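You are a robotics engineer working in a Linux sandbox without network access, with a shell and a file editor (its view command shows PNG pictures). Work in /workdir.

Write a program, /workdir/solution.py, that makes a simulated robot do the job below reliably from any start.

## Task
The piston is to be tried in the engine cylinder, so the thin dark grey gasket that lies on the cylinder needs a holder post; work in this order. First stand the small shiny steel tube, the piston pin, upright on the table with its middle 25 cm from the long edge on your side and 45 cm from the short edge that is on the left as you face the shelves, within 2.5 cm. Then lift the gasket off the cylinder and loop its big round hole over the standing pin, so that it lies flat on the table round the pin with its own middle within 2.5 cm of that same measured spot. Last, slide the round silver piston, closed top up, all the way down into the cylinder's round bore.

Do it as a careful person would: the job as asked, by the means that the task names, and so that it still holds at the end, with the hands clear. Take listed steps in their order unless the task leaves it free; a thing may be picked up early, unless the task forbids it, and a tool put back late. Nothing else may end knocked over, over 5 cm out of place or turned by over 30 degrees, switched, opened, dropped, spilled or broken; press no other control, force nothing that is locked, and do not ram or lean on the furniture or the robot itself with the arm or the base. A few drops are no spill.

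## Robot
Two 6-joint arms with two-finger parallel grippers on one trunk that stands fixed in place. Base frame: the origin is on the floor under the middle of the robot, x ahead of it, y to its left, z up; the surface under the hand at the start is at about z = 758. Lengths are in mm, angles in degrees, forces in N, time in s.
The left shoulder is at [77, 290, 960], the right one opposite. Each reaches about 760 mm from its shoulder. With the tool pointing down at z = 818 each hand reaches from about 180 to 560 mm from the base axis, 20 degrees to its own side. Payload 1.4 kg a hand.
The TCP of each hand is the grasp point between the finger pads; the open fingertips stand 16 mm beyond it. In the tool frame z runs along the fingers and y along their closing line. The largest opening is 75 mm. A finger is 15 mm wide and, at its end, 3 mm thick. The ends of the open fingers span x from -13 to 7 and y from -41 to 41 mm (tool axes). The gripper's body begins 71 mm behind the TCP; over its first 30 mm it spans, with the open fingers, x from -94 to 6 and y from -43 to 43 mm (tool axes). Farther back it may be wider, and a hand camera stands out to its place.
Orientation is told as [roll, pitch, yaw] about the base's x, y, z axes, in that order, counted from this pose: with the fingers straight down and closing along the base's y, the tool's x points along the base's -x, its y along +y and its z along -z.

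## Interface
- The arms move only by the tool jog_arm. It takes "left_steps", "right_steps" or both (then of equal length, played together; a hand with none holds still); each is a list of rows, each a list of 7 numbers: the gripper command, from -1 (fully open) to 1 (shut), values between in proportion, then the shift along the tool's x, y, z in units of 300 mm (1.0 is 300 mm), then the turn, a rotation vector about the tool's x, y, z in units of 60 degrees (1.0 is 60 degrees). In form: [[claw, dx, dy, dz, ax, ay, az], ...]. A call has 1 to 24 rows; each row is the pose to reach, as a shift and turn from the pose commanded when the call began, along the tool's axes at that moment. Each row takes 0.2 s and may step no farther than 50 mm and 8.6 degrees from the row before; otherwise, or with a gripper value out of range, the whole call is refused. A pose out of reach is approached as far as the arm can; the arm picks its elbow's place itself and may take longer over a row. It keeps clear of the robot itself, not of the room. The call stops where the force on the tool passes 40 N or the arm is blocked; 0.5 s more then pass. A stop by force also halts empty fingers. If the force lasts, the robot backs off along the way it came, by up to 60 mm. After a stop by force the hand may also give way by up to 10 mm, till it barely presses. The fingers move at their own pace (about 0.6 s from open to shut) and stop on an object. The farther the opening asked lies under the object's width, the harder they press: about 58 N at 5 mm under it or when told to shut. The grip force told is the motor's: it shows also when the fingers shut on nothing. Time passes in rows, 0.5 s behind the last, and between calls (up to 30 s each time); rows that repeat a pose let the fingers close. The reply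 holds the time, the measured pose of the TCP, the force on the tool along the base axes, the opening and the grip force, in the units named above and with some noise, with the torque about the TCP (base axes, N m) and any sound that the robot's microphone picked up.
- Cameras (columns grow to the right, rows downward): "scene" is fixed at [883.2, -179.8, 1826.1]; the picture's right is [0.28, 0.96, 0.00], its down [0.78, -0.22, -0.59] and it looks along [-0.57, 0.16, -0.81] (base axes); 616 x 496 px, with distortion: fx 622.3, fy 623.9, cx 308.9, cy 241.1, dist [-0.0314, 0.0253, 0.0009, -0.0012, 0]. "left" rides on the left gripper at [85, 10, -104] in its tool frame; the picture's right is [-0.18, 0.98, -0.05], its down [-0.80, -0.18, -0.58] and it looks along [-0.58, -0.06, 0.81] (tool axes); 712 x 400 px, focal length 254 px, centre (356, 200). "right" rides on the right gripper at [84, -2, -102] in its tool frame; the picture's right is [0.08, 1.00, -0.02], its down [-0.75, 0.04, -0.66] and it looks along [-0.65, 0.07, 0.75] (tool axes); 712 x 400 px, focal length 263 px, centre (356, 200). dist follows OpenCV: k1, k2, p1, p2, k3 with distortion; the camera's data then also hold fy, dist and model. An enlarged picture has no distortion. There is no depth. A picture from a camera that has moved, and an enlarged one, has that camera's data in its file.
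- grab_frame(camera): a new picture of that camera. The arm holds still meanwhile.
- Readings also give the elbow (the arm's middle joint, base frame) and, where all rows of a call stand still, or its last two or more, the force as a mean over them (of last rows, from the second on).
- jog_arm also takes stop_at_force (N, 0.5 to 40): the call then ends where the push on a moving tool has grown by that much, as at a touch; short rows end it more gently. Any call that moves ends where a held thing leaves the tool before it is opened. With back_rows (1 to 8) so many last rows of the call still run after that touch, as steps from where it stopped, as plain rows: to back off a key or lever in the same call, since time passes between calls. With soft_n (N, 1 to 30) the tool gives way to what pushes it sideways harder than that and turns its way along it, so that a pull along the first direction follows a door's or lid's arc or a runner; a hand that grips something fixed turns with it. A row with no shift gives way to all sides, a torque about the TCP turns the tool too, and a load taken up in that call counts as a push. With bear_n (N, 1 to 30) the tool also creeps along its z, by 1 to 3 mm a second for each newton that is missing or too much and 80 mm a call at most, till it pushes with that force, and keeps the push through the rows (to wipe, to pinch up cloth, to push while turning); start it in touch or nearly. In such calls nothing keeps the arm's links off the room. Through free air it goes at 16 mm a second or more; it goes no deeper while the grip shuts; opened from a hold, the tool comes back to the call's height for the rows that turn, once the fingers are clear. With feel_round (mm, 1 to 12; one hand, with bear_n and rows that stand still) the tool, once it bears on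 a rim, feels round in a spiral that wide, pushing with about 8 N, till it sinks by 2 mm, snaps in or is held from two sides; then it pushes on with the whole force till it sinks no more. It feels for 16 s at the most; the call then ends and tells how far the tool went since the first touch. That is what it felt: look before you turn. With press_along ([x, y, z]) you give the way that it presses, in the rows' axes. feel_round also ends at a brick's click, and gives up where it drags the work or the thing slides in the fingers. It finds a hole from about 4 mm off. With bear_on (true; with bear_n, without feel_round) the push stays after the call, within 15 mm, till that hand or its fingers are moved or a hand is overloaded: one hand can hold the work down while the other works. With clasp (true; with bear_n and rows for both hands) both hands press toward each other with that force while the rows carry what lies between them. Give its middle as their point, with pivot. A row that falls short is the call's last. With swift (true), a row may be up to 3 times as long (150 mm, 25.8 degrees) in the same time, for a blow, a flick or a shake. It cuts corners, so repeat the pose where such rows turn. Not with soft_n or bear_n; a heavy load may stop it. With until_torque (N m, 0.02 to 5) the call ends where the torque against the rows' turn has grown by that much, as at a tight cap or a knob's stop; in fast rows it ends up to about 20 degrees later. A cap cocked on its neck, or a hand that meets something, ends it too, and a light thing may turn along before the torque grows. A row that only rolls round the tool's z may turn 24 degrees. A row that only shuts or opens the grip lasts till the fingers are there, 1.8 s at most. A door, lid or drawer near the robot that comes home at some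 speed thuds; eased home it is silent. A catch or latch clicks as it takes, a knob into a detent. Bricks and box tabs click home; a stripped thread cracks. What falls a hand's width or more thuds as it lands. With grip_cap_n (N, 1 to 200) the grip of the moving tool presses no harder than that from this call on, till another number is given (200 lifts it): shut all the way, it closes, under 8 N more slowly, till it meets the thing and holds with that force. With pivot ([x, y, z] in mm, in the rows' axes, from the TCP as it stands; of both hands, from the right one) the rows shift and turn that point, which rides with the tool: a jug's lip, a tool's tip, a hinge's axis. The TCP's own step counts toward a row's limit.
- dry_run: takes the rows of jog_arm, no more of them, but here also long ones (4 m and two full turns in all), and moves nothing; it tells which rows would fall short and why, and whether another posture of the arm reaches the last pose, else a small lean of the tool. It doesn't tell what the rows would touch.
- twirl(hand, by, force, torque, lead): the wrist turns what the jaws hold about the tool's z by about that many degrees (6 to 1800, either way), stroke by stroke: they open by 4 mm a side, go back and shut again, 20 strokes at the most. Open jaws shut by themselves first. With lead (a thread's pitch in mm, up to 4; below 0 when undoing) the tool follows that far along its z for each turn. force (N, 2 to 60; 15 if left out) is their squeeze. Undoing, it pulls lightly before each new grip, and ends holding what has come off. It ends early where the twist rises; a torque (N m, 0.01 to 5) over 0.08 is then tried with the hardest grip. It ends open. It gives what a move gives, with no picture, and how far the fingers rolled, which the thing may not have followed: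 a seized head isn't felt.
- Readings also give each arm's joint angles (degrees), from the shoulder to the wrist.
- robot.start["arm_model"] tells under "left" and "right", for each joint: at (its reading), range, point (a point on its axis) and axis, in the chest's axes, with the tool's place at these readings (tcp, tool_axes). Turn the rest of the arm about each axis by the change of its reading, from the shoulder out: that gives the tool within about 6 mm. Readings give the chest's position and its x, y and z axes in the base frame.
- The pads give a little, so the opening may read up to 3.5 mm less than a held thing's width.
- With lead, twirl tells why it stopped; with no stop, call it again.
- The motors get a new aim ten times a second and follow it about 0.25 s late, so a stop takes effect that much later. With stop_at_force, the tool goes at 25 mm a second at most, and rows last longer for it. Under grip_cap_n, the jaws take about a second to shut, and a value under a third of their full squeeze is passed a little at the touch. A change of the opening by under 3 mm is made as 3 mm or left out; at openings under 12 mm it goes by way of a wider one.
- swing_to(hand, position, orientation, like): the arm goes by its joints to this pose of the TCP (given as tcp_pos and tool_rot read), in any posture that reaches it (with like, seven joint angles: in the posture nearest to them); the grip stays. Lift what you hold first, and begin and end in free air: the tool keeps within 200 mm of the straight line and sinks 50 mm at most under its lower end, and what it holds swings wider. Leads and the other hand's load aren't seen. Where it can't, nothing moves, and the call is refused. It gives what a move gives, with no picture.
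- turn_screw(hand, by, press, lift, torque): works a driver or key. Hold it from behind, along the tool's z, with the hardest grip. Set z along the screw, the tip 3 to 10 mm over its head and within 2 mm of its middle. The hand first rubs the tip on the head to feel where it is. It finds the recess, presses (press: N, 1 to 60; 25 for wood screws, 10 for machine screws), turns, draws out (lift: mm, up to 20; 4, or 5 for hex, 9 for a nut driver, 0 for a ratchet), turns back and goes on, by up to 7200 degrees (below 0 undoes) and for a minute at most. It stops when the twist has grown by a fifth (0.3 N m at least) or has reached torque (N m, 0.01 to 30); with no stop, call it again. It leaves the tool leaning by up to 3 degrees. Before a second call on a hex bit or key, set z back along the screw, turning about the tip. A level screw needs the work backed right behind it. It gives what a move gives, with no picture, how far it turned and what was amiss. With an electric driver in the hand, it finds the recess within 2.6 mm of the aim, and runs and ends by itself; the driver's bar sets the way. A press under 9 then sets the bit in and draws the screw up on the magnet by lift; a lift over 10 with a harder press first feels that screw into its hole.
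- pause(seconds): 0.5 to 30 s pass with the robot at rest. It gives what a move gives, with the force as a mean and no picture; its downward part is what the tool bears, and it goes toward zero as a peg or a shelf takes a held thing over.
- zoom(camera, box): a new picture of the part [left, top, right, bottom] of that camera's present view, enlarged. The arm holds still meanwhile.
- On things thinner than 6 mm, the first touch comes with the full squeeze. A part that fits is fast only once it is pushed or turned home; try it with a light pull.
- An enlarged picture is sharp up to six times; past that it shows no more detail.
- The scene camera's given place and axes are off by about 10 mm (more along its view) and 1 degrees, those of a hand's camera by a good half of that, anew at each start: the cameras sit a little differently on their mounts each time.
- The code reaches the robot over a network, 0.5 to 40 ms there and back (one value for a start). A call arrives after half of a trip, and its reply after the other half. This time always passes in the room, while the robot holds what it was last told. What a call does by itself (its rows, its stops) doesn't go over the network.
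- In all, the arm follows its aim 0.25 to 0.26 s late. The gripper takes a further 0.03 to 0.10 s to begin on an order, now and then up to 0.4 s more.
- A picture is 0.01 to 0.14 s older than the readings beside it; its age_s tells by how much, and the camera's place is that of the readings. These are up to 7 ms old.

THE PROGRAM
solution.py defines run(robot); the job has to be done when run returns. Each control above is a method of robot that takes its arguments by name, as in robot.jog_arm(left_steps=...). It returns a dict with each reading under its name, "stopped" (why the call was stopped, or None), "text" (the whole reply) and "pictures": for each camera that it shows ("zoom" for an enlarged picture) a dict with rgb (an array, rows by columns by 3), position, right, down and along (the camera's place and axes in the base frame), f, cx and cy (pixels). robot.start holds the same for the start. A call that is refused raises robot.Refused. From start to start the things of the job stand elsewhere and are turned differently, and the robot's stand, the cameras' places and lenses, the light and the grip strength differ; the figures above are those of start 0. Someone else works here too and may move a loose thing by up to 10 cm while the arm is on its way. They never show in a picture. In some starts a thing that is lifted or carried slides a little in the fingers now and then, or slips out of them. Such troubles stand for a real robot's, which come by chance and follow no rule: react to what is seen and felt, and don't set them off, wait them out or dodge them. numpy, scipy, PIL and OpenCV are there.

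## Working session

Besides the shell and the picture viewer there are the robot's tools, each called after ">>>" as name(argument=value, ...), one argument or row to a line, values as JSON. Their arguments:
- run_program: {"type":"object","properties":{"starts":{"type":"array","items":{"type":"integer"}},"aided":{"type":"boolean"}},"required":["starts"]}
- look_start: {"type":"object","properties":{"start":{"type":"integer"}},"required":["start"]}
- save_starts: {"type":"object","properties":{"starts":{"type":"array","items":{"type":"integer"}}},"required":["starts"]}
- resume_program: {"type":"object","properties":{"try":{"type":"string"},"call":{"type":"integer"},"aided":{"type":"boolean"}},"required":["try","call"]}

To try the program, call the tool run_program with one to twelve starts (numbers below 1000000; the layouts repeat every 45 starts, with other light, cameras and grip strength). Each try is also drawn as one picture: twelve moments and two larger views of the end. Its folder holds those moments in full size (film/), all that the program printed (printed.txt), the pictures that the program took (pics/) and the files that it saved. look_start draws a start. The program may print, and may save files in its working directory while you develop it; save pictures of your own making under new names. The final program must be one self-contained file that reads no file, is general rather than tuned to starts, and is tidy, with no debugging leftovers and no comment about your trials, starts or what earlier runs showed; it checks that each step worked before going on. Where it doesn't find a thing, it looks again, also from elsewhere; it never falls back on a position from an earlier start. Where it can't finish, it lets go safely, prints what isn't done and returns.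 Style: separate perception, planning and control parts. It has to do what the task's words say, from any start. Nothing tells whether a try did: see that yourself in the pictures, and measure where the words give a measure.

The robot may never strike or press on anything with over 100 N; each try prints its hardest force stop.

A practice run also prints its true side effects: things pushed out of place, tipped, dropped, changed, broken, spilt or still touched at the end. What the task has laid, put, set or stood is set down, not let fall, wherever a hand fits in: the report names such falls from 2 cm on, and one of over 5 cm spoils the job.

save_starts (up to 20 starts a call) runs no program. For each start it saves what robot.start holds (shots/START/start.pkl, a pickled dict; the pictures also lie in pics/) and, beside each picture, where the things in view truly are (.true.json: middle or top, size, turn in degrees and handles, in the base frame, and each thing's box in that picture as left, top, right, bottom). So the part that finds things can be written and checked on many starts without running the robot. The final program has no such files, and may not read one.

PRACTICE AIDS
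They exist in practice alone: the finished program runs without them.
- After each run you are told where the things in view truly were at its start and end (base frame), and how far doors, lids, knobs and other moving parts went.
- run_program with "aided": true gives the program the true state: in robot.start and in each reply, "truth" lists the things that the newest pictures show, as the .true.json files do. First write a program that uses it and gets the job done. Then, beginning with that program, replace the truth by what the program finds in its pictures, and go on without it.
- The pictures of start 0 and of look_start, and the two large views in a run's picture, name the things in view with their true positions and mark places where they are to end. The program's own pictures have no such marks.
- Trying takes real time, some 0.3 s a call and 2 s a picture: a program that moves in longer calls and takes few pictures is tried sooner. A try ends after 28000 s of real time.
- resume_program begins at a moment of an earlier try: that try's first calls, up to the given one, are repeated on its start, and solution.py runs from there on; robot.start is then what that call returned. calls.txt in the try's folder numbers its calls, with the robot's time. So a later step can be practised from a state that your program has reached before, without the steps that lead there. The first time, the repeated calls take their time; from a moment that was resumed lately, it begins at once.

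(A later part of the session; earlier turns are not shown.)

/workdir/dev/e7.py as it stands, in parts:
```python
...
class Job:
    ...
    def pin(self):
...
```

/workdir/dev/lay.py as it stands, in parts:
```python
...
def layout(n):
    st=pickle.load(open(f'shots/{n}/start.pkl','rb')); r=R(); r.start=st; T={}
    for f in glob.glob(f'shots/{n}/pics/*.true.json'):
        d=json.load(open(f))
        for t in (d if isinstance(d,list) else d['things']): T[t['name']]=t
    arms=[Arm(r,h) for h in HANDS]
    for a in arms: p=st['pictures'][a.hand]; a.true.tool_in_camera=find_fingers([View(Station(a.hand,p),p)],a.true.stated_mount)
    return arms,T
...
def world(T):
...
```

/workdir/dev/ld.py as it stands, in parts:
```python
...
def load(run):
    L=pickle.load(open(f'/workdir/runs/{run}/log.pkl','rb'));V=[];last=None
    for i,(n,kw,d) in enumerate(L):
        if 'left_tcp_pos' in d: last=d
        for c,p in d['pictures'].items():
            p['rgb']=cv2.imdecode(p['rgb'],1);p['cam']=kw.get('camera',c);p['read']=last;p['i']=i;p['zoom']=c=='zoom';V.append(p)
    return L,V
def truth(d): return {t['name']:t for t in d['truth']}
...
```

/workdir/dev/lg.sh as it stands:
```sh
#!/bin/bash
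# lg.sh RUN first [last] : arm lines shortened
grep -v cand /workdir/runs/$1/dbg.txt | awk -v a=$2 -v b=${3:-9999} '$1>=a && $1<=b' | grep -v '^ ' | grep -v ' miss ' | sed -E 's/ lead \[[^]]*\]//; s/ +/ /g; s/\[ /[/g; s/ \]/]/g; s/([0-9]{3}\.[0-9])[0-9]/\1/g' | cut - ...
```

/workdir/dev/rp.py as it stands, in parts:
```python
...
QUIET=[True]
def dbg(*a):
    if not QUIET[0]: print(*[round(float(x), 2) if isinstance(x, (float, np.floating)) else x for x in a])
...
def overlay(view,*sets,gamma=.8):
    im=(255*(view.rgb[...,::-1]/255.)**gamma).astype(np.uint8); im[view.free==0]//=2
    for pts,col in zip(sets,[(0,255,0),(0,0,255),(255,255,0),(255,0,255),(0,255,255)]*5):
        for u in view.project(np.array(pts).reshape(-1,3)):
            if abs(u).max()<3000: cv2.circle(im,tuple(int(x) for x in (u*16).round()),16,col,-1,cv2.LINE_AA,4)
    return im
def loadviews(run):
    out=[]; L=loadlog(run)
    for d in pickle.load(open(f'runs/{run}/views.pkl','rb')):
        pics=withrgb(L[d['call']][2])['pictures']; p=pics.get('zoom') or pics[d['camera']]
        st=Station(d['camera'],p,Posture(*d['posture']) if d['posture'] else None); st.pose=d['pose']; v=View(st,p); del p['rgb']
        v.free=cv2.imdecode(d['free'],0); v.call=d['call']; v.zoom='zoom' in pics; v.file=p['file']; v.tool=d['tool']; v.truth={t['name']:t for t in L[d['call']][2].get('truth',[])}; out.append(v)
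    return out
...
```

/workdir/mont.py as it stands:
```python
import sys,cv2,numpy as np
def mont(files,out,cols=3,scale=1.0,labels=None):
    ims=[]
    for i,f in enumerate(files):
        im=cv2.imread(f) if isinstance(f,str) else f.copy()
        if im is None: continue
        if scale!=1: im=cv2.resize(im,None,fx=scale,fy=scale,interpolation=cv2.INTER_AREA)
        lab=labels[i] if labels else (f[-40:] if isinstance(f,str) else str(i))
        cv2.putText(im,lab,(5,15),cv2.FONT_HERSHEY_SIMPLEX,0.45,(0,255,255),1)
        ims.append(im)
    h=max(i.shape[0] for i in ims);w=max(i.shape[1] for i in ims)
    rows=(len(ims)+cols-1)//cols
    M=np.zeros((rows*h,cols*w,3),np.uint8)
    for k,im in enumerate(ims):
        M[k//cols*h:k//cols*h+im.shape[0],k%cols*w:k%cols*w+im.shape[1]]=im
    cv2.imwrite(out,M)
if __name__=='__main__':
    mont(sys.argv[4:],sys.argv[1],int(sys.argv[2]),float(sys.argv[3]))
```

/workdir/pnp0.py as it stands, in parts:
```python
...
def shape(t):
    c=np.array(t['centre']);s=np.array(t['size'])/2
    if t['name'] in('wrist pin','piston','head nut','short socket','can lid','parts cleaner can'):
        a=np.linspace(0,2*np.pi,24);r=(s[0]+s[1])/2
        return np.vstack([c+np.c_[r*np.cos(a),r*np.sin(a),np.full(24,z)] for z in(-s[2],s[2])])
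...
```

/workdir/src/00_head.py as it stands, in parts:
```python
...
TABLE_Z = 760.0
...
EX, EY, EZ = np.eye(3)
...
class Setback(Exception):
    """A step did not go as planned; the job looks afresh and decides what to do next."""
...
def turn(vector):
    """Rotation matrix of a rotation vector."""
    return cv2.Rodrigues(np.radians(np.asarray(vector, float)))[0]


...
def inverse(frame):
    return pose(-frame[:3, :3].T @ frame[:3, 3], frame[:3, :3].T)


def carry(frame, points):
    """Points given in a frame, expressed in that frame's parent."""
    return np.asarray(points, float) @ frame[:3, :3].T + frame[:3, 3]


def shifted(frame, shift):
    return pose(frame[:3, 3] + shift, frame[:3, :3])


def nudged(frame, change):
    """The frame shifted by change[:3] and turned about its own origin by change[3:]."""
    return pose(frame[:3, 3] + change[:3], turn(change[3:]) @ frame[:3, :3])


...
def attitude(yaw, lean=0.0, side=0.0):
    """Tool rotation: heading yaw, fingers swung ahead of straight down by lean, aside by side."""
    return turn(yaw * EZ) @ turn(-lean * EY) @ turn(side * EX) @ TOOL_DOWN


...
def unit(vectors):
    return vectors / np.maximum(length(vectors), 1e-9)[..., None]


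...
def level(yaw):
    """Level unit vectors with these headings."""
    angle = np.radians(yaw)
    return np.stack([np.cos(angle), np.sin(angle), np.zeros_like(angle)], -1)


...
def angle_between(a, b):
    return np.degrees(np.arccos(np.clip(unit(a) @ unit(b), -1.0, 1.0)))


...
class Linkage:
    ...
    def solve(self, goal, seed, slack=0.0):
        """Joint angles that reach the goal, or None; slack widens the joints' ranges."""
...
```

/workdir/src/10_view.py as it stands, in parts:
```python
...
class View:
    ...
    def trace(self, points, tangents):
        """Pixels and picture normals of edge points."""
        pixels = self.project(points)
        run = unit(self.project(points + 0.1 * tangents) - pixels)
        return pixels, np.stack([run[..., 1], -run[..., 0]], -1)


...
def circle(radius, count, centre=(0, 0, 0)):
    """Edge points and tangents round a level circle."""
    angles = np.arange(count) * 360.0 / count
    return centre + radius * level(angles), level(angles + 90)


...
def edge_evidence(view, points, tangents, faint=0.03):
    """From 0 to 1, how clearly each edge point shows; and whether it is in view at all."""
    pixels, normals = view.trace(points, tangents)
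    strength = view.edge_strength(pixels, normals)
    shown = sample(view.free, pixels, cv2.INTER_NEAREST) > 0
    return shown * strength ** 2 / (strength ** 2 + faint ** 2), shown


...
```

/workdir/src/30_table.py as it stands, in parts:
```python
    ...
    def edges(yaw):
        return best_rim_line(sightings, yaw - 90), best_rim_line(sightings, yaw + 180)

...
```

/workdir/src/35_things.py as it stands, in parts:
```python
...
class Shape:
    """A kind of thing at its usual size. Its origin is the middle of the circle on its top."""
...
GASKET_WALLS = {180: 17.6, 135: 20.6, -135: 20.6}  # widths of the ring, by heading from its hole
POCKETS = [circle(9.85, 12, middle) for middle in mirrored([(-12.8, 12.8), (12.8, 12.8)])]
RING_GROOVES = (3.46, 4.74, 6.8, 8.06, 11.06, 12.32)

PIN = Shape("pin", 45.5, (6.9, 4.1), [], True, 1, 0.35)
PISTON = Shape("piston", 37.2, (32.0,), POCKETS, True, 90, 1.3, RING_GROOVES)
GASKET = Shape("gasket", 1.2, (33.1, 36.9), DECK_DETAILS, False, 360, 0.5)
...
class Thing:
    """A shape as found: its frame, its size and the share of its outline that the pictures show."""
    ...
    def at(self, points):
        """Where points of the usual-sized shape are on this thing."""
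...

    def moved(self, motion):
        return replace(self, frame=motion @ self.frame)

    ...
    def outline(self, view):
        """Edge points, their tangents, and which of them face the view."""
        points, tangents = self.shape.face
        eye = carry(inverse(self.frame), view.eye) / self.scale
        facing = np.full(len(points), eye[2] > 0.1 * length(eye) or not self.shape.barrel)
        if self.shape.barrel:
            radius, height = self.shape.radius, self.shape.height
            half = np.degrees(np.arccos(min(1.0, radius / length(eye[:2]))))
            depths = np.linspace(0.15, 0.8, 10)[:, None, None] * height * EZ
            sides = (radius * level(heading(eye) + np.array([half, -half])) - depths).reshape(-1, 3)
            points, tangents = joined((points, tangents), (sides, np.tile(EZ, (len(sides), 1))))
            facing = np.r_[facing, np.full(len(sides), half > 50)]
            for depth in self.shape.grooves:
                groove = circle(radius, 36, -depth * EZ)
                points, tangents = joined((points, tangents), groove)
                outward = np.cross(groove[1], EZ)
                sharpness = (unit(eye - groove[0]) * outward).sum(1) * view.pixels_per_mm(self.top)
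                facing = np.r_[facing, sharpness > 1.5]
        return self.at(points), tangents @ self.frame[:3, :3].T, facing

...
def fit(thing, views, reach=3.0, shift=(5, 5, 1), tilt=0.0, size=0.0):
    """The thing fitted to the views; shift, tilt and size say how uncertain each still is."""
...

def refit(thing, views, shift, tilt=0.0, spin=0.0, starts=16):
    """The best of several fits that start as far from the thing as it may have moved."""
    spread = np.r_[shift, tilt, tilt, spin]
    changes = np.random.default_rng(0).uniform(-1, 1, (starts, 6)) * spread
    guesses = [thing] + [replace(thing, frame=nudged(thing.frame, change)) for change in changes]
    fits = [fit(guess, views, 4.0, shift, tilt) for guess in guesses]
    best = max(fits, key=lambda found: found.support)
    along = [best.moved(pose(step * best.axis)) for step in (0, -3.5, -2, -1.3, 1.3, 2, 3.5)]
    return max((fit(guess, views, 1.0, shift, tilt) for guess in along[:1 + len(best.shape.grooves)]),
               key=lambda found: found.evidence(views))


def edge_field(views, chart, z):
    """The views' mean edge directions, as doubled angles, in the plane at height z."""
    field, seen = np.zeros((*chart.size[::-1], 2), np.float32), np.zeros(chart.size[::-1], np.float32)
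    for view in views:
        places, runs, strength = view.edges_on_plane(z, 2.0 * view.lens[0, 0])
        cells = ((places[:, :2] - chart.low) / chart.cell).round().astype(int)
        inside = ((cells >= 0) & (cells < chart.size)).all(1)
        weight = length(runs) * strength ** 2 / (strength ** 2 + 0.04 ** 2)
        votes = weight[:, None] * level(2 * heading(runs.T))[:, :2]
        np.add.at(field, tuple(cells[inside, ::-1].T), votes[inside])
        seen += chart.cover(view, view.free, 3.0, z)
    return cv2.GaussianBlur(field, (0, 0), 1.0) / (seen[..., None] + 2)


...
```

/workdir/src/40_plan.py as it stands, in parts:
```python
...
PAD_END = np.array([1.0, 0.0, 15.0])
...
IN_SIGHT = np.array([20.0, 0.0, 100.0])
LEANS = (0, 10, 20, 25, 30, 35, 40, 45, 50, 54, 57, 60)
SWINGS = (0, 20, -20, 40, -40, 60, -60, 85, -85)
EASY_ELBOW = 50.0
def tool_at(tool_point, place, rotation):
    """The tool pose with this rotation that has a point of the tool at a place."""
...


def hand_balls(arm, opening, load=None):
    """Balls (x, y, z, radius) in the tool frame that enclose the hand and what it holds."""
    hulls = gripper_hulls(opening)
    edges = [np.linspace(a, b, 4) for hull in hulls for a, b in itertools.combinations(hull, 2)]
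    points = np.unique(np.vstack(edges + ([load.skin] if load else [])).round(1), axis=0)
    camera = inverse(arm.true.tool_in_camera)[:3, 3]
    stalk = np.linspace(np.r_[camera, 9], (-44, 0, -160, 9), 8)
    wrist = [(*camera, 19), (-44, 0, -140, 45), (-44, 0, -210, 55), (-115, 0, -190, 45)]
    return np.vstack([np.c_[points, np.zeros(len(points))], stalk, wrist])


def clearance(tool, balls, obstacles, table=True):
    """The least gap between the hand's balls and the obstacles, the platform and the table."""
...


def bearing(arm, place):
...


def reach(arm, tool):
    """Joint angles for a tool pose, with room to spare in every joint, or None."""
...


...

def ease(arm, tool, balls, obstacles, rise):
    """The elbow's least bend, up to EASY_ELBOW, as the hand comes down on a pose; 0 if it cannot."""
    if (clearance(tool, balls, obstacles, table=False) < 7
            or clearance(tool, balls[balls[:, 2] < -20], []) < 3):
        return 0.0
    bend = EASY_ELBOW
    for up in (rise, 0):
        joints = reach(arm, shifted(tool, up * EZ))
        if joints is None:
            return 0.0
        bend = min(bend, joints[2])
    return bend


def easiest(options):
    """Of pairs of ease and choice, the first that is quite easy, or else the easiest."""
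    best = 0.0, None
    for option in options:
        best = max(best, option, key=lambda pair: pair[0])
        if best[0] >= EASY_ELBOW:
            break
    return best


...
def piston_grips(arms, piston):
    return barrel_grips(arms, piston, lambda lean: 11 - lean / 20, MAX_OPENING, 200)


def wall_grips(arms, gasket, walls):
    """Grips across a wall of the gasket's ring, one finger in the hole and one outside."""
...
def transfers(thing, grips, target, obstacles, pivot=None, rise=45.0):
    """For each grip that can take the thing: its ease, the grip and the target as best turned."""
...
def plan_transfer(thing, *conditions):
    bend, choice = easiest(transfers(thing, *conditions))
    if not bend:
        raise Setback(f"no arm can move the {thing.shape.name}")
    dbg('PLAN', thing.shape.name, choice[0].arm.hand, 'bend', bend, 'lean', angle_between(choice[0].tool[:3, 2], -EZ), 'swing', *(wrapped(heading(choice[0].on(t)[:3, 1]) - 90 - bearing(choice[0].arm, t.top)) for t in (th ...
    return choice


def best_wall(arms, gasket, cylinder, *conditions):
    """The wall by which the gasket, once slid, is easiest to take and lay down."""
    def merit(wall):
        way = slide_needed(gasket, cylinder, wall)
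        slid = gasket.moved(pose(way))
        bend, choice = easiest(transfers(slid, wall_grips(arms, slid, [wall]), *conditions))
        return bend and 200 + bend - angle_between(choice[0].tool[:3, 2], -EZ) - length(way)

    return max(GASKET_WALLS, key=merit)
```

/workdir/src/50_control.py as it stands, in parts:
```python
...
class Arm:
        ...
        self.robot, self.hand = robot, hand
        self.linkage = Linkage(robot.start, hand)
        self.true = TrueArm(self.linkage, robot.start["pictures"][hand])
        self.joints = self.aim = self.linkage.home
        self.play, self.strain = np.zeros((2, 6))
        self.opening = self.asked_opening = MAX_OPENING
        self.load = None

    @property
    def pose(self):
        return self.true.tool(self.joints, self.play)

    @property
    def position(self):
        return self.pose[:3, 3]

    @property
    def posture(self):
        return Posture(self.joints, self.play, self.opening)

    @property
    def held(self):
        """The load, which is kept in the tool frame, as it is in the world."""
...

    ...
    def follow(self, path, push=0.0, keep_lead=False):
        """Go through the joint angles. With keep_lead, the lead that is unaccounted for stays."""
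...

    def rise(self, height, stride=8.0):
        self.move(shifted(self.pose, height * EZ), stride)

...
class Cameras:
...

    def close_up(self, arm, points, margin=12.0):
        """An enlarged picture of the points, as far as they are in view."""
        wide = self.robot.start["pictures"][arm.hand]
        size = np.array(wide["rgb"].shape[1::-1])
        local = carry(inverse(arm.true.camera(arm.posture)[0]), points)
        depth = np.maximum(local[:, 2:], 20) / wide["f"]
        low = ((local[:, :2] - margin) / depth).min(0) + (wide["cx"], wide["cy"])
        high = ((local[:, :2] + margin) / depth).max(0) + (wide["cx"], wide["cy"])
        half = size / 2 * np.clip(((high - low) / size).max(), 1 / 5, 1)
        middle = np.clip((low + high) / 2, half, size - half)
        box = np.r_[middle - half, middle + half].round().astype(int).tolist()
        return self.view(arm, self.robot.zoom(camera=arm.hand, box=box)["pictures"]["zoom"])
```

>>> resume_program(
  try="025_start0",
  call=139,
  aided=true,
)

```text
start 0: the program ran to its end; ended at 276 s after 13 calls; force stops 0; side effects: piston is still touched; picture: runs/028_start0/film.png
truly, at the start (base frame, mm): wrist pin middle [491.0, 84.0, 782.0], turned 175.0 degrees; folding table top top [580.0, -342.0, 758.0], turned -92.0 degrees; steel head gasket middle [354.0, -162.0, 825.0], turned -92.0 degrees; piston middle [257.0, -20.0, 776.0], turned -75.0 degrees; cylinder bore top [355.0, -147.0, 758.0], turned -104.0 degrees; engine cylinder middle [354.0, -150.0, 791.0], turned -92.0 degrees; head nut middle [587.0, 10.0, 762.0], turned 36.0 degrees; head nut middle [630.0, -42.0, 762.0], turned -28.0 degrees; short socket middle [522.0, -466.0, 771.0], turned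 -119.0 degrees; can lid middle [615.0, -467.0, 940.0], turned -17.0 degrees; head nut middle [623.0, 18.0, 762.0], turned -30.0 degrees; parts cleaner can middle [615.0, -467.0, 847.0], turned -17.0 degrees; spark plug middle [663.0, 301.0, 833.0], turned -102.0 degrees; steel rule middle [519.0, -522.0, 759.0], turned 180.0 degrees; cylinder head middle [659.0, 285.0, 791.0], turned -102.0 degrees; head nut middle [677.0, 16.0, 762.0], turned -128.0 degrees
truly, at the end (base frame, mm): wrist pin middle [391.0, 127.0, 782.0], turned 174.0 degrees; folding table top top [580.0, -342.0, 758.0], turned -92.0 degrees; steel head gasket middle [396.0, 132.0, 758.0], turned 47.0 degrees; piston middle [355.0, -147.0, 820.0], turned -102.0 degrees; engine cylinder middle [354.0, -150.0, 791.0], turned -93.0 degrees; head nut middle [587.0, 10.0, 762.0], turned 36.0 degrees; head nut middle [630.0, -42.0, 762.0], turned -28.0 degrees; head nut middle [623.0, 18.0, 762.0], turned -30.0 degrees; short socket middle [522.0, -466.0, 771.0], turned -119.0 degrees; head nut middle [677.0, 16.0, 762.0], turned -128.0 degrees; steel rule middle [519.0, -522.0, 759.0], turned 180.0 degrees; cylinder stud middle [558.0, 491.0, 761.0], turned -93.0 degrees; cylinder stud middle [556.0, 451.0, 761.0], turned -89.0 degrees; can lid middle [615.0, -467.0, 940.0], turned -17.0 degrees; cylinder stud middle [563.0, 471.0, 761.0], turned -91.0 degrees; cylinder stud middle [565.0, 511.0, 761.0], turned -95.0 degrees
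```

```bash
cd /workdir && dev/lg.sh 028_start0 1 | grep -v 'HOLD\|GLANCE\| r ' | sed 's/\.0,/,/g; s/INSERT//'
```

```text
1  [90, -12.1, 1.5, 0, 0, 4.0] [0.03 0.24 -11.99] [0.22 1.37]
2  [180, -13, 1.5, 0, 0, 4.0] [0.8 -0.25 -12.12] [-1.64 0.45]
3  [270, -13.1, 1.5, 0, 0, 4.0] [0.15 -1.11 -13.68] [-0.1 -0.75]
4  [360, -14.7, 1.5, 0, 0, 4.0] [-0.54 -0.03 -14.67] [1.35 -0.03]
5  [450, -15.7, 1.5, 0, 0, 4.0] [0.08 0.56 -14.61] [0.22 1.27]
6  [540, -15.6, 1.5, 0, 0, 4.0] [1.03 0.06 -14.84] [-1.72 0.25]
7  [630, -15.8, 1.5, 0, 0, 4.0] [0.12 -0.73 -15.19] [-0.49 -1.05]
8  [720, -16.2, 1.5, 0, 0, 4.0] [-0.57 -0.35 -16.64] [1.35 0.17]
9  [810, -17.6, 1.5, 0, 0, 4.0] [-0.04 0.13 -16.87] [0.03 1.37]
10  [900, -17.9, 1.5, 0, 0, 4.0] [0.73 -0. -16.81] [-1.64 0.44]
11  [990, -17.8, 1.5, 0, 0, 4.0] [0.02 -1.08 -18.39] [-0.1 -0.95]
12  [1080, -19.4, 1.5, 0, 0, 4.0] [-0.92 -0.31 -22.75] [1.94 0.07]
13 TRUTH {'piston': ([355, -147, 820.0], -102, 0)}
13 SEEN [-0.21 -0.31 -22.77] [-0.02 -0.06] [-0.08 0.18] 0.94 0.86
13 real 38.24 cpu 1.03
```

```bash
cd /workdir && dev/lg.sh 025_start0 13 37 | grep 'HOLD\|GLANCE\|TRUTH'; dev/lg.sh 020_start17 119 130; python3 - <<'E'
import pickle
st=pickle.load(open('/workdir/shots/0/start.pkl','rb'))
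print(st['arm_model']['left']['range'])
E
cat dev/lay.py; python3 - <<'E'
import json,glob
for n in range(30):
    T={}
    for f in glob.glob(f'/workdir/shots/{n}/pics/*.true.json'):
        for t in json.load(open(f))['things']: T[t['name']]=t
    print(n,*[ '%s %d %d'%(k[-3:],*(T[k].get('centre') or T[k]['top'])[:2]) for k in ('wrist pin','piston','engine cylinder','folding table top') if k in T])
E
```

```text
13 TRUTH {'piston': ([355.0, -146.0, 832.0], -102.0, 0), 'linder': ([354.0, -150.0, 791.0], -93.0, 0)}
19 TRUTH {'piston': ([356.0, -145.0, 848.0], -103.0, 1), 'linder': ([355.0, -145.0, 801.0], -93.0, 7)}
19 HOLD piston [-0.05 -0.39 0.05] 0.2 0.93 tilted [-0.05 -0.39 0.04] [-0.03 0.] 0.93
20 GLANCE cylinder [357.3 -151.6 828.5] [1.63 1.03 3.11] -93.51 0.62
30 TRUTH {'piston': ([358.0, -142.0, 833.0], -103.0, 0), 'linder': ([358.0, -145.0, 791.0], -93.0, 0)}
37 TRUTH {'piston': ([358.0, -144.0, 855.0], -102.0, 1), 'linder': ([357.0, -144.0, 808.0], -92.0, 6)}
37 HOLD piston [0.66 0.77 -0.71] 0.25 0.85 tilted [0.15 0.54 0.12] [1.08 0.57] 0.9
119 r 213.2 [399.8 -147.7 883.3] F [4.6 1.7 -0.2] w 30.4 0.0 
121 INSPECT piston [380.1 -147.5 800.2] [-1.1 -0.13 0.05] 23.07 1.08 0.97
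121 PLAN piston right bend 50.0 lean 30.0 swing 0.0 0.0
122 r 215.7 [399.3 -148.5 883.1] F [4.2 0.7 -0.1] w 74.9 0.0 
123 r 218.6 [379.8 -149.9 823.2] F [3.1 2.2 -1.1] w 74.9 0.0 
124 GLANCE piston [381.9 -147.6 801.1] [1.9 -0.08 0.88] 28.72 0.06
124 Traceback (most recent call last):
124 real 279.1 cpu 34.26
[[-148.0, 173.0], [-88.0, 118.0], [0.0, 0.0], [2.0, 175.0], [-88.0, 88.0], [2.0, 178.0], [-118.0, 118.0]]
exec(open('/workdir/dev/rp.py').read())
class R: pass
def layout(n):
    st=pickle.load(open(f'shots/{n}/start.pkl','rb')); r=R(); r.start=st; T={}
    for f in glob.glob(f'shots/{n}/pics/*.true.json'):
        d=json.load(open(f))
        for t in (d if isinstance(d,list) else d['things']): T[t['name']]=t
    arms=[Arm(r,h) for h in HANDS]
    for a in arms: p=st['pictures'][a.hand]; a.true.tool_in_camera=find_fingers([View(Station(a.hand,p),p)],a.true.stated_mount)
    return arms,T
if __name__=='__main__':
    arms,T=layout(0)
    for k in ('wrist pin','piston','steel head gasket','engine cylinder','cylinder bore','folding table top'): print(T[k])
def world(T):
    c=T['engine cylinder']; T.setdefault('cylinder bore',{'top':np.array(c['centre'])-3.5*level(c['yaw'])}); T.setdefault('steel head gasket',{'size':[135],'yaw':c['yaw']})
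    g,c,p,s,b,tt=(T[k] for k in ('steel head gasket','engine cylinder','wrist pin','piston','cylinder bore','folding table top'))
    sc=c['size'][2]/66.7; sg=g['size'][0]/135; sp=p['size'][2]/45.5
    cyl=Thing(CYLINDER,pose((*b['top'][:2],760+66.7*sc),turn(c['yaw']*EZ)),sc)
    gas=Thing(GASKET,pose(cyl.top+1.2*EZ,turn(g['yaw']*EZ)),sg)
    pin=Thing(PIN,pose((*p['centre'][:2],760+45.5*sp)),sp); pis=Thing(PISTON,pose((*s['centre'][:2],760+38*sc)),sc)
    spot=carry(pose((*tt['top'][:2],760),turn(tt['yaw']*EZ)),(-460,-210,0))
    return cyl,gas,pin,pis,spot
0 pin 491 84 ton 257 -20 der 354 -150 top 580 -342
1 pin 534 172 ton 221 -44 der 414 -105 top 652 -284
2 pin 601 271 ton 270 47 der 495 -5 top 640 -211
3 pin 568 140 ton 274 -42 der 500 -163 top 656 -358
4 pin 728 71 ton 408 -41 der 572 -152 top 610 -339
5 pin 633 35 ton 433 -142 der 607 -84 top 665 -264
6 pin 643 97 ton 272 -107 der 518 -75 top 653 -293
7 pin 559 77 ton 428 -216 der 495 -35
8 pin 670 195 ton 435 -16 der 639 -96 top 676 -278
9 pin 518 128 ton 273 -184 der 451 -90 top 625 -284
10 pin 570 122 ton 413 -22 der 540 -181 top 561 -366
11 pin 675 301 ton 302 98 der 548 41 top 708 -174
12 pin 615 -74 ton 368 -176 der 556 -187 top 625 -377
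13 pin 607 188 ton 272 44 der 513 -17 top 653 -231
14 pin 642 228 ton 364 -5 der 558 -46 top 621 -226
15 pin 466 -24 ton 226 -102 der 430 -173 top 603 -370
16 pin 550 21 ton 258 -123 der 408 -90 top 618 -261
17 pin 612 130 ton 371 -154 der 583 -131 top 666 -313
18 pin 549 2 ton 287 -17 der 408 -79 top 637 -247
19 pin 536 105 ton 252 3 der 543 -18 top 679 -257
20 pin 461 62 ton 313 -93 der 487 -42 top 696 -203
21
22 pin 699 123 ton 413 -18 der 524 -128 top 616 -312
23 pin 706 200 ton 392 121 der 517 -12 top 699 -176
24 pin 556 -6 ton 308 -152 der 626 -128 top 744 -298
25 pin 455 119 ton 297 -134 der 508 -6 top 657 -219
26 pin 626 93 ton 311 -20 der 574 -25 top 681 -197
27 pin 433 128 ton 481 -226 der 515 -41 top 824 -6
28 pin 488 178 ton 240 -85 der 356 -48 top 624 -207
29 pin 736 45 ton 429 -69 der 603 -190 top 646 -376
```

```bash
cd /workdir && cat > dev/t.py <<'E'
__name__='x'; exec(open('/workdir/dev/lay.py').read())
for n in (29,4):
    arms,T=layout(n); cyl,gas,pin,pis,spot=world(T); arm=arms[0]
    print(n,pin.top,pin.scale,inverse(arm.true.tool_in_camera)[:3,3],spot)
    for lean in (50,54,57,60,63,66,70):
      for d in (8,14):
        place=pin.top-d*EZ; tool=tool_at(PAD_END,place,attitude(bearing(arm,place),lean)); balls=hand_balls(arm,45)
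        c=carry(tool,balls[:,:3]); h=c[:,2]-TABLE_Z-balls[:,3]; h[balls[:,2]>-20]=99
        print(lean,d,round(h.min(),1),balls[h.argmin()].round(),[ (lambda q: q is not None and round(q[2]))(reach(arm,shifted(tool,u*EZ))) for u in (0,20,45)], round(clearance(tool,balls,[cyl,pis],False)))
E
python3 dev/t.py
```

```text
29 [736.  45. 803.] 0.945054945054945 [ 90.19  10.6  -99.26] [476.89 100.55 760.  ]
50 8 21.1 [ 90.  11. -99.  19.] [False, False, False] 140
50 14 15.1 [ 90.  11. -99.  19.] [False, False, False] 139
54 8 11.0 [ 90.  11. -99.  19.] [False, False, False] 140
54 14 5.0 [ 90.  11. -99.  19.] [False, False, False] 139
57 8 3.4 [ 90.  11. -99.  19.] [23, False, False] 139
57 14 -2.6 [ 90.  11. -99.  19.] [23, False, False] 139
60 8 -4.1 [ 90.  11. -99.  19.] [36, 36, 35] 139
60 14 -10.1 [ 90.  11. -99.  19.] [36, 36, 35] 139
63 8 -11.6 [ 90.  11. -99.  19.] [44, 44, 43] 139
63 14 -17.6 [ 90.  11. -99.  19.] [44, 44, 44] 139
66 8 -19.0 [ 90.  11. -99.  19.] [50, 50, 50] 139
66 14 -25.0 [ 90.  11. -99.  19.] [49, 50, 50] 139
70 8 -28.7 [ 90.  11. -99.  19.] [55, 56, 56] 139
70 14 -34.7 [ 90.  11. -99.  19.] [55, 56, 56] 139
4 [728.  71. 807.] 1.032967032967033 [  84.47    8.38 -108.3 ] [449.23 140.43 760.  ]
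50 8 35.3 [  84.    8. -108.   19.] [False, False, False] 130
50 14 29.3 [  84.    8. -108.   19.] [False, False, False] 129
54 8 24.9 [  84.    8. -108.   19.] [41, 40, 37] 129
54 14 18.9 [  84.    8. -108.   19.] [41, 40, 37] 128
57 8 17.1 [  84.    8. -108.   19.] [49, 48, 46] 128
57 14 11.1 [  84.    8. -108.   19.] [49, 49, 47] 127
60 8 9.4 [  84.    8. -108.   19.] [55, 55, 54] 127
60 14 3.4 [  84.    8. -108.   19.] [55, 55, 54] 127
63 8 1.6 [  84.    8. -108.   19.] [60, 60, 59] 127
63 14 -4.4 [  84.    8. -108.   19.] [60, 60, 60] 126
66 8 -6.1 [  84.    8. -108.   19.] [64, 64, 64] 126
66 14 -12.1 [  84.    8. -108.   19.] [64, 65, 64] 126
70 8 -16.3 [  84.    8. -108.   19.] [69, 69, 69] 126
70 14 -22.3 [  84.    8. -108.   19.] [68, 69, 69] 126
```

```bash
cd /workdir && cp -r src src_old3 && python3 - <<'E'
def sub(path, *pairs):
    s=open(path).read()
    for a,b in pairs:
        assert s.count(a)==1,(path,a,s.count(a))
        s=s.replace(a,b)
    open(path,'w').write(s)
open('dev/sub.py','w').write('''def sub(path, *pairs):
    path='/workdir/src/'+path
    s=open(path).read()
    for a,b in pairs:
        if isinstance(a,tuple):
            assert s.count(a[0])==1,(path,a,s.count(a[0]))
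            i=s.index(a[0]); j=s.index(a[1],i+1) if a[1] else len(s); s=s[:i]+b+s[j:]; continue
        assert s.count(a)==1,(path,a,s.count(a))
        s=s.replace(a,b)
    open(path,'w').write(s)
''')
exec(open('dev/sub.py').read())
sub('35_things.py',
(('def refit','def edge_field'),'''def scan(thing, view, reach):
    """The thing shifted level, within reach, to where its outline meets the most edges."""
    points, tangents, facing = thing.outline(view)
    steps = np.arange(-reach, reach, 0.6)
    shifts = np.array(list(itertools.product(steps, steps, [0])))
    evidence = edge_evidence(view, points[facing] + shifts[:, None], tangents[facing])[0]
    return thing.moved(pose(shifts[evidence.sum(1).argmax()]))


def refit(thing, view, shift, tilt=0.0, spin=0.0, starts=16):
    """The best of several fits that start as far from the thing as it may have moved."""
    spread = np.r_[shift, tilt, tilt, min(spin, thing.shape.symmetry)]
    changes = np.random.default_rng(0).uniform(-1, 1, (starts, 6)) * spread
    guesses = [thing] + [replace(thing, frame=nudged(thing.frame, change)) for change in changes]
    best = best_supported(fit(guess, [view], 4.0, shift, tilt) for guess in guesses)
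    steps = (0, -3.5, -2, -1.3, 1.3, 2, 3.5) if thing.shape.grooves else (0,)
    return max((fit(best.moved(pose(step * best.axis)), [view], 1.0, shift, tilt) for step in steps),
               key=lambda found: found.evidence([view]))


def best_supported(things):
    return max(things, key=lambda thing: thing.support)


def faintest_circle(thing, views):
    """How clearly the least clear of the thing's circles shows; this tells look-alikes apart."""
    def clarity(radius):
        points, tangents = circle(radius, 48)
        clear, shown = np.hstack([edge_evidence(view, thing.at(points), thing.along(tangents))
                                  for view in views]).sum(1)
        return clear / max(shown, 1)

    return min(map(clarity, thing.shape.circles))


def with_tongues(piston, views):
    """The piston turned so that its x axis runs through the two tongues of its skirt.

    The crown looks the same every quarter turn, but the pin holes lie between the tongues.
    """
    ring, runs = circle(PIN_HOLE_RADIUS, 24)
    votes = np.zeros(2)
    for view, quarter in itertools.product(views, range(4)):
        outward, sideways = level(90 * quarter), level(90 * quarter + 90)
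        bulge = np.sqrt(PISTON.radius ** 2 - ring[:, :1] ** 2)
        points = piston.at(bulge * outward + ring[:, :2] @ [sideways, EZ] - PIN_HOLE_DEPTH * EZ)
        tangents = piston.along(runs[:, :2] @ [sideways, EZ])
        clear, shown = np.max([edge_evidence(view, points + slip * EZ, tangents, 0.05)
                               for slip in (-1, 0, 1)], 0)
        facing = max(unit(view.eye - points.mean(0)) @ piston.along(outward) - 0.05, 0)
        votes[quarter % 2] += facing ** 2 * (clear - 0.3 * shown).mean()
        if facing: dbg('   tongue', quarter, facing, clear.mean(), shown.mean())  #DBG
    return replace(piston, frame=piston.frame @ pose(rotation=turn(90 * votes.argmin() * EZ)))


'''),
('RING_GROOVES = (3.46, 4.74, 6.8, 8.06, 11.06, 12.32)\n','RING_GROOVES = (3.46, 4.74, 6.8, 8.06, 11.06, 12.32)\nPIN_HOLE_DEPTH, PIN_HOLE_RADIUS = 22.0, 7.0\n'),
('''    def moved(self, motion):''','''    def along(self, directions):
        return directions @ self.frame[:3, :3].T

    def moved(self, motion):'''),
('return self.at(points), tangents @ self.frame[:3, :3].T, facing','return self.at(points), self.along(tangents), facing'),
('''    @property
    def foot(self):''','''    @property
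    def tilt(self):
        return angle_between(self.axis, EZ)

    @property
    def foot(self):'''),
('PISTON = Shape("piston", 37.2','PISTON = Shape("piston", 37.5'),
)
sub('40_plan.py',
('50, 54, 57, 60)','50, 53, 56, 58, 60)'),
('(*camera, 19)','(*camera, 12)'),
(('def ease','def easiest'),'''def ease(arm, tool, balls, obstacles, rise):
    """From 0 (impossible) to 1, how much room elbow and camera have as the hand comes down."""
    if clearance(tool, balls, obstacles, table=False) < 7:
        return 0.0
    room = min(1.0, (clearance(tool, balls[balls[:, 2] < -20], []) + 7) / 17)
    for up in (rise, 0):
        joints = reach(arm, shifted(tool, up * EZ)) if room > 0.4 else None
        if joints is None:
            return 0.0
        room = min(room, joints[2] / EASY_ELBOW)
    return room


'''),
('if best[0] >= EASY_ELBOW:','if best[0] >= 1:'),
('11 - lean / 20','15 - lean / 20'),
('''    bend, choice = easiest(transfers(thing, *conditions))
    if not bend:''','''    room, choice = easiest(transfers(thing, *conditions))
    if not room:'''),
("'bend', bend,","'room', room,"),
('''        bend, choice = easiest(transfers(slid, wall_grips(arms, slid, [wall]), *conditions))
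        return bend and 200 + bend -''','''        room, choice = easiest(transfers(slid, wall_grips(arms, slid, [wall]), *conditions))
        return room and 200 + 50 * room -'''),
('''    return max(GASKET_WALLS, key=merit)
''','''    return max(GASKET_WALLS, key=merit)


class Entry:
    """Tool poses and pushes that work a held piston into a bore hardly wider than itself.

    One tongue of the skirt dips into the bore and leans on its wall, which centres the piston.
    The piston is then rolled upright, and a slight wobble walks it down without jamming.
    """

    TILT, SHORT, LEANING, BEARING = 9.0, 5.0, 1.2, 4.0

    def __init__(self, arm, cylinder):
        self.mouth, self.foot = cylinder.top, arm.load.foot
        self.upright = turn(np.degrees(np.cross(arm.held.axis, EZ))) @ arm.pose[:3, :3]

        def room(way):
            joints = reach(arm, self.tool(way, self.TILT, 9))
            return -1 if joints is None else np.r_[joints - arm.linkage.low,
                                                   arm.linkage.high - joints].min()

        self.way = max((arm.held.yaw, arm.held.yaw + 180), key=room)

    def tool(self, way, tilt, height):
        """The tool pose with the piston's foot this high over the mouth, tilted toward `way`."""
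        rotation = turn(tilt * level(way + 90)) @ self.upright
        return tool_at(self.foot, self.mouth + height * EZ, rotation)

    def dipping(self, height):
        return shifted(self.tool(self.way, self.TILT, height), -self.SHORT * level(self.way))

    def seating(self):
        """The push swings to both sides, or the tongue would stick by one corner."""
        stages = [(self.TILT, 0, 0, -0.7), (self.TILT, 0, 0, 1), (self.TILT, 0, 50, 1),
                  (self.TILT, 0, -50, 1), (4, -0.5, 10, 1), (0, -4.5, 0, 1)]
        rows = np.vstack([np.linspace(a, b, 8)[1:] for a, b in zip(stages, stages[1:])])
        return [(self.tool(self.way, tilt, height), share * self.LEANING * level(self.way + swing))
                for tilt, height, swing, share in rows]

    def wobbling(self, height, downward=1):
        """One round of the wobble, bearing down or, with downward = -1, pulling up."""
        return [(self.tool(self.way + angle, 1.5 * (angle < 360), height - downward * angle / 120),
                 0.4 * level(self.way + angle) - max(downward, 0) * self.BEARING * EZ)
                for angle in range(0, 361, 20)]
'''))
sub('50_control.py',
('''    def rise(self''','''    def trace(self, course):
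        """Go through pairs of tool pose and push."""
        path = [self.joints]
        for goal, _ in course:
            path.append(self.true.solve(goal, path[-1], self.play, slack=2.0))
            if path[-1] is None:
                raise Setback(f"the {self.hand} arm cannot reach along its way")
        self.follow(path[1:], [push for _, push in course])

    def rise(self'''),
('margin=12.0','margin=15.0'))
E
cat > dev/t.py <<'E'
exec(open('/workdir/dev/rp.py').read()); QUIET[0]=False
for run,calls,top,yaw,sc in (('020_start0',(113,116),(259.52,-25.37,796.59),13.89,1.0),('020_start17',(118,121),(380.1,-147.54,800.27),23.07,1.08)):
    A=loadviews(run); V=[v for v in A if v.zoom and v.call in calls]
    for d in (0,90):
        p=fit(Thing(PISTON,pose(top,turn((yaw+d)*EZ)),sc),V,shift=(5,5,2),size=.04)
        print(with_tongues(p,V).yaw, faintest_circle(p,V))
t=time.time(); q=scan(p,A[-1],14); print(q.top-p.top,time.time()-t); q=refit(q,A[-1],(3,3,1.5),spin=3); print(q.top-p.top,q.support,time.time()-t)
for calls,top in (((71,74),(591.7,-119.09,832.49)),((112,115),(592.02,-118.56,831.22))):
    V=[v for v in A if v.zoom and v.call in calls]
    g=max((fit(Thing(GASKET,pose(top,turn(-90.3*EZ)),s),V,shift=(5,5,2),size=.04) for s in (1.02,1.06)),key=lambda t:t.support); print(len(V),g.support,faintest_circle(g,V))
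E
python3 dev/t.py
```

```text
   tongue 3 0.09 0.81 1.0
   tongue 2 0.09 0.07 1.0
13.878305127492094 0.9781470695452201
   tongue 2 0.09 0.81 1.0
   tongue 1 0.09 0.07 1.0
-166.12169487250853 0.9781470695452201
   tongue 2 0.0 0.24 1.0
23.121400510356523 0.9667435324442026
   tongue 1 0.0 0.24 1.0
-156.87859948964407 0.9667435324442057
[13.6  1.6  0. ] 0.05197262763977051
[15.47  2.17  4.11] 0.15294117647058825 0.44774556159973145
2 0.8038793103448276 0.9034659498622094
2 0.5862068965517242 0.010906551030329892
```

```bash
cd /workdir && cat > dev/t.py <<'E'
exec(open('/workdir/dev/rp.py').read()); QUIET[0]=False
A=loadviews('020_start17'); V=[v for v in A if v.zoom and v.call>=118]
p=fit(Thing(PISTON,pose((380.1,-147.54,800.27),turn(23*EZ)),1.08),V[:2],shift=(5,5,2),size=.04)
print([(v.call,v.truth.get('piston',{}).get('centre')) for v in V])
cv2.imwrite('v/a.png',np.hstack([overlay(v,(lambda o:o[0][o[2]])(p.outline(v))) for v in V[1:]]))
E
python3 dev/t.py; tail -3 runs/020_start17/calls.txt; cat runs/020_start17/printed.txt | tail -3
```

```text
[(118, None), (121, None), (124, None)]
122 215.7 s jog_arm
123 218.6 s jog_arm
124 218.7 s zoom
  File "solution.py", line 1446, in glance
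    raise Setback(f"the {thing.shape.name} is not where it was")
<run_path>.Setback: the piston is not where it was
```

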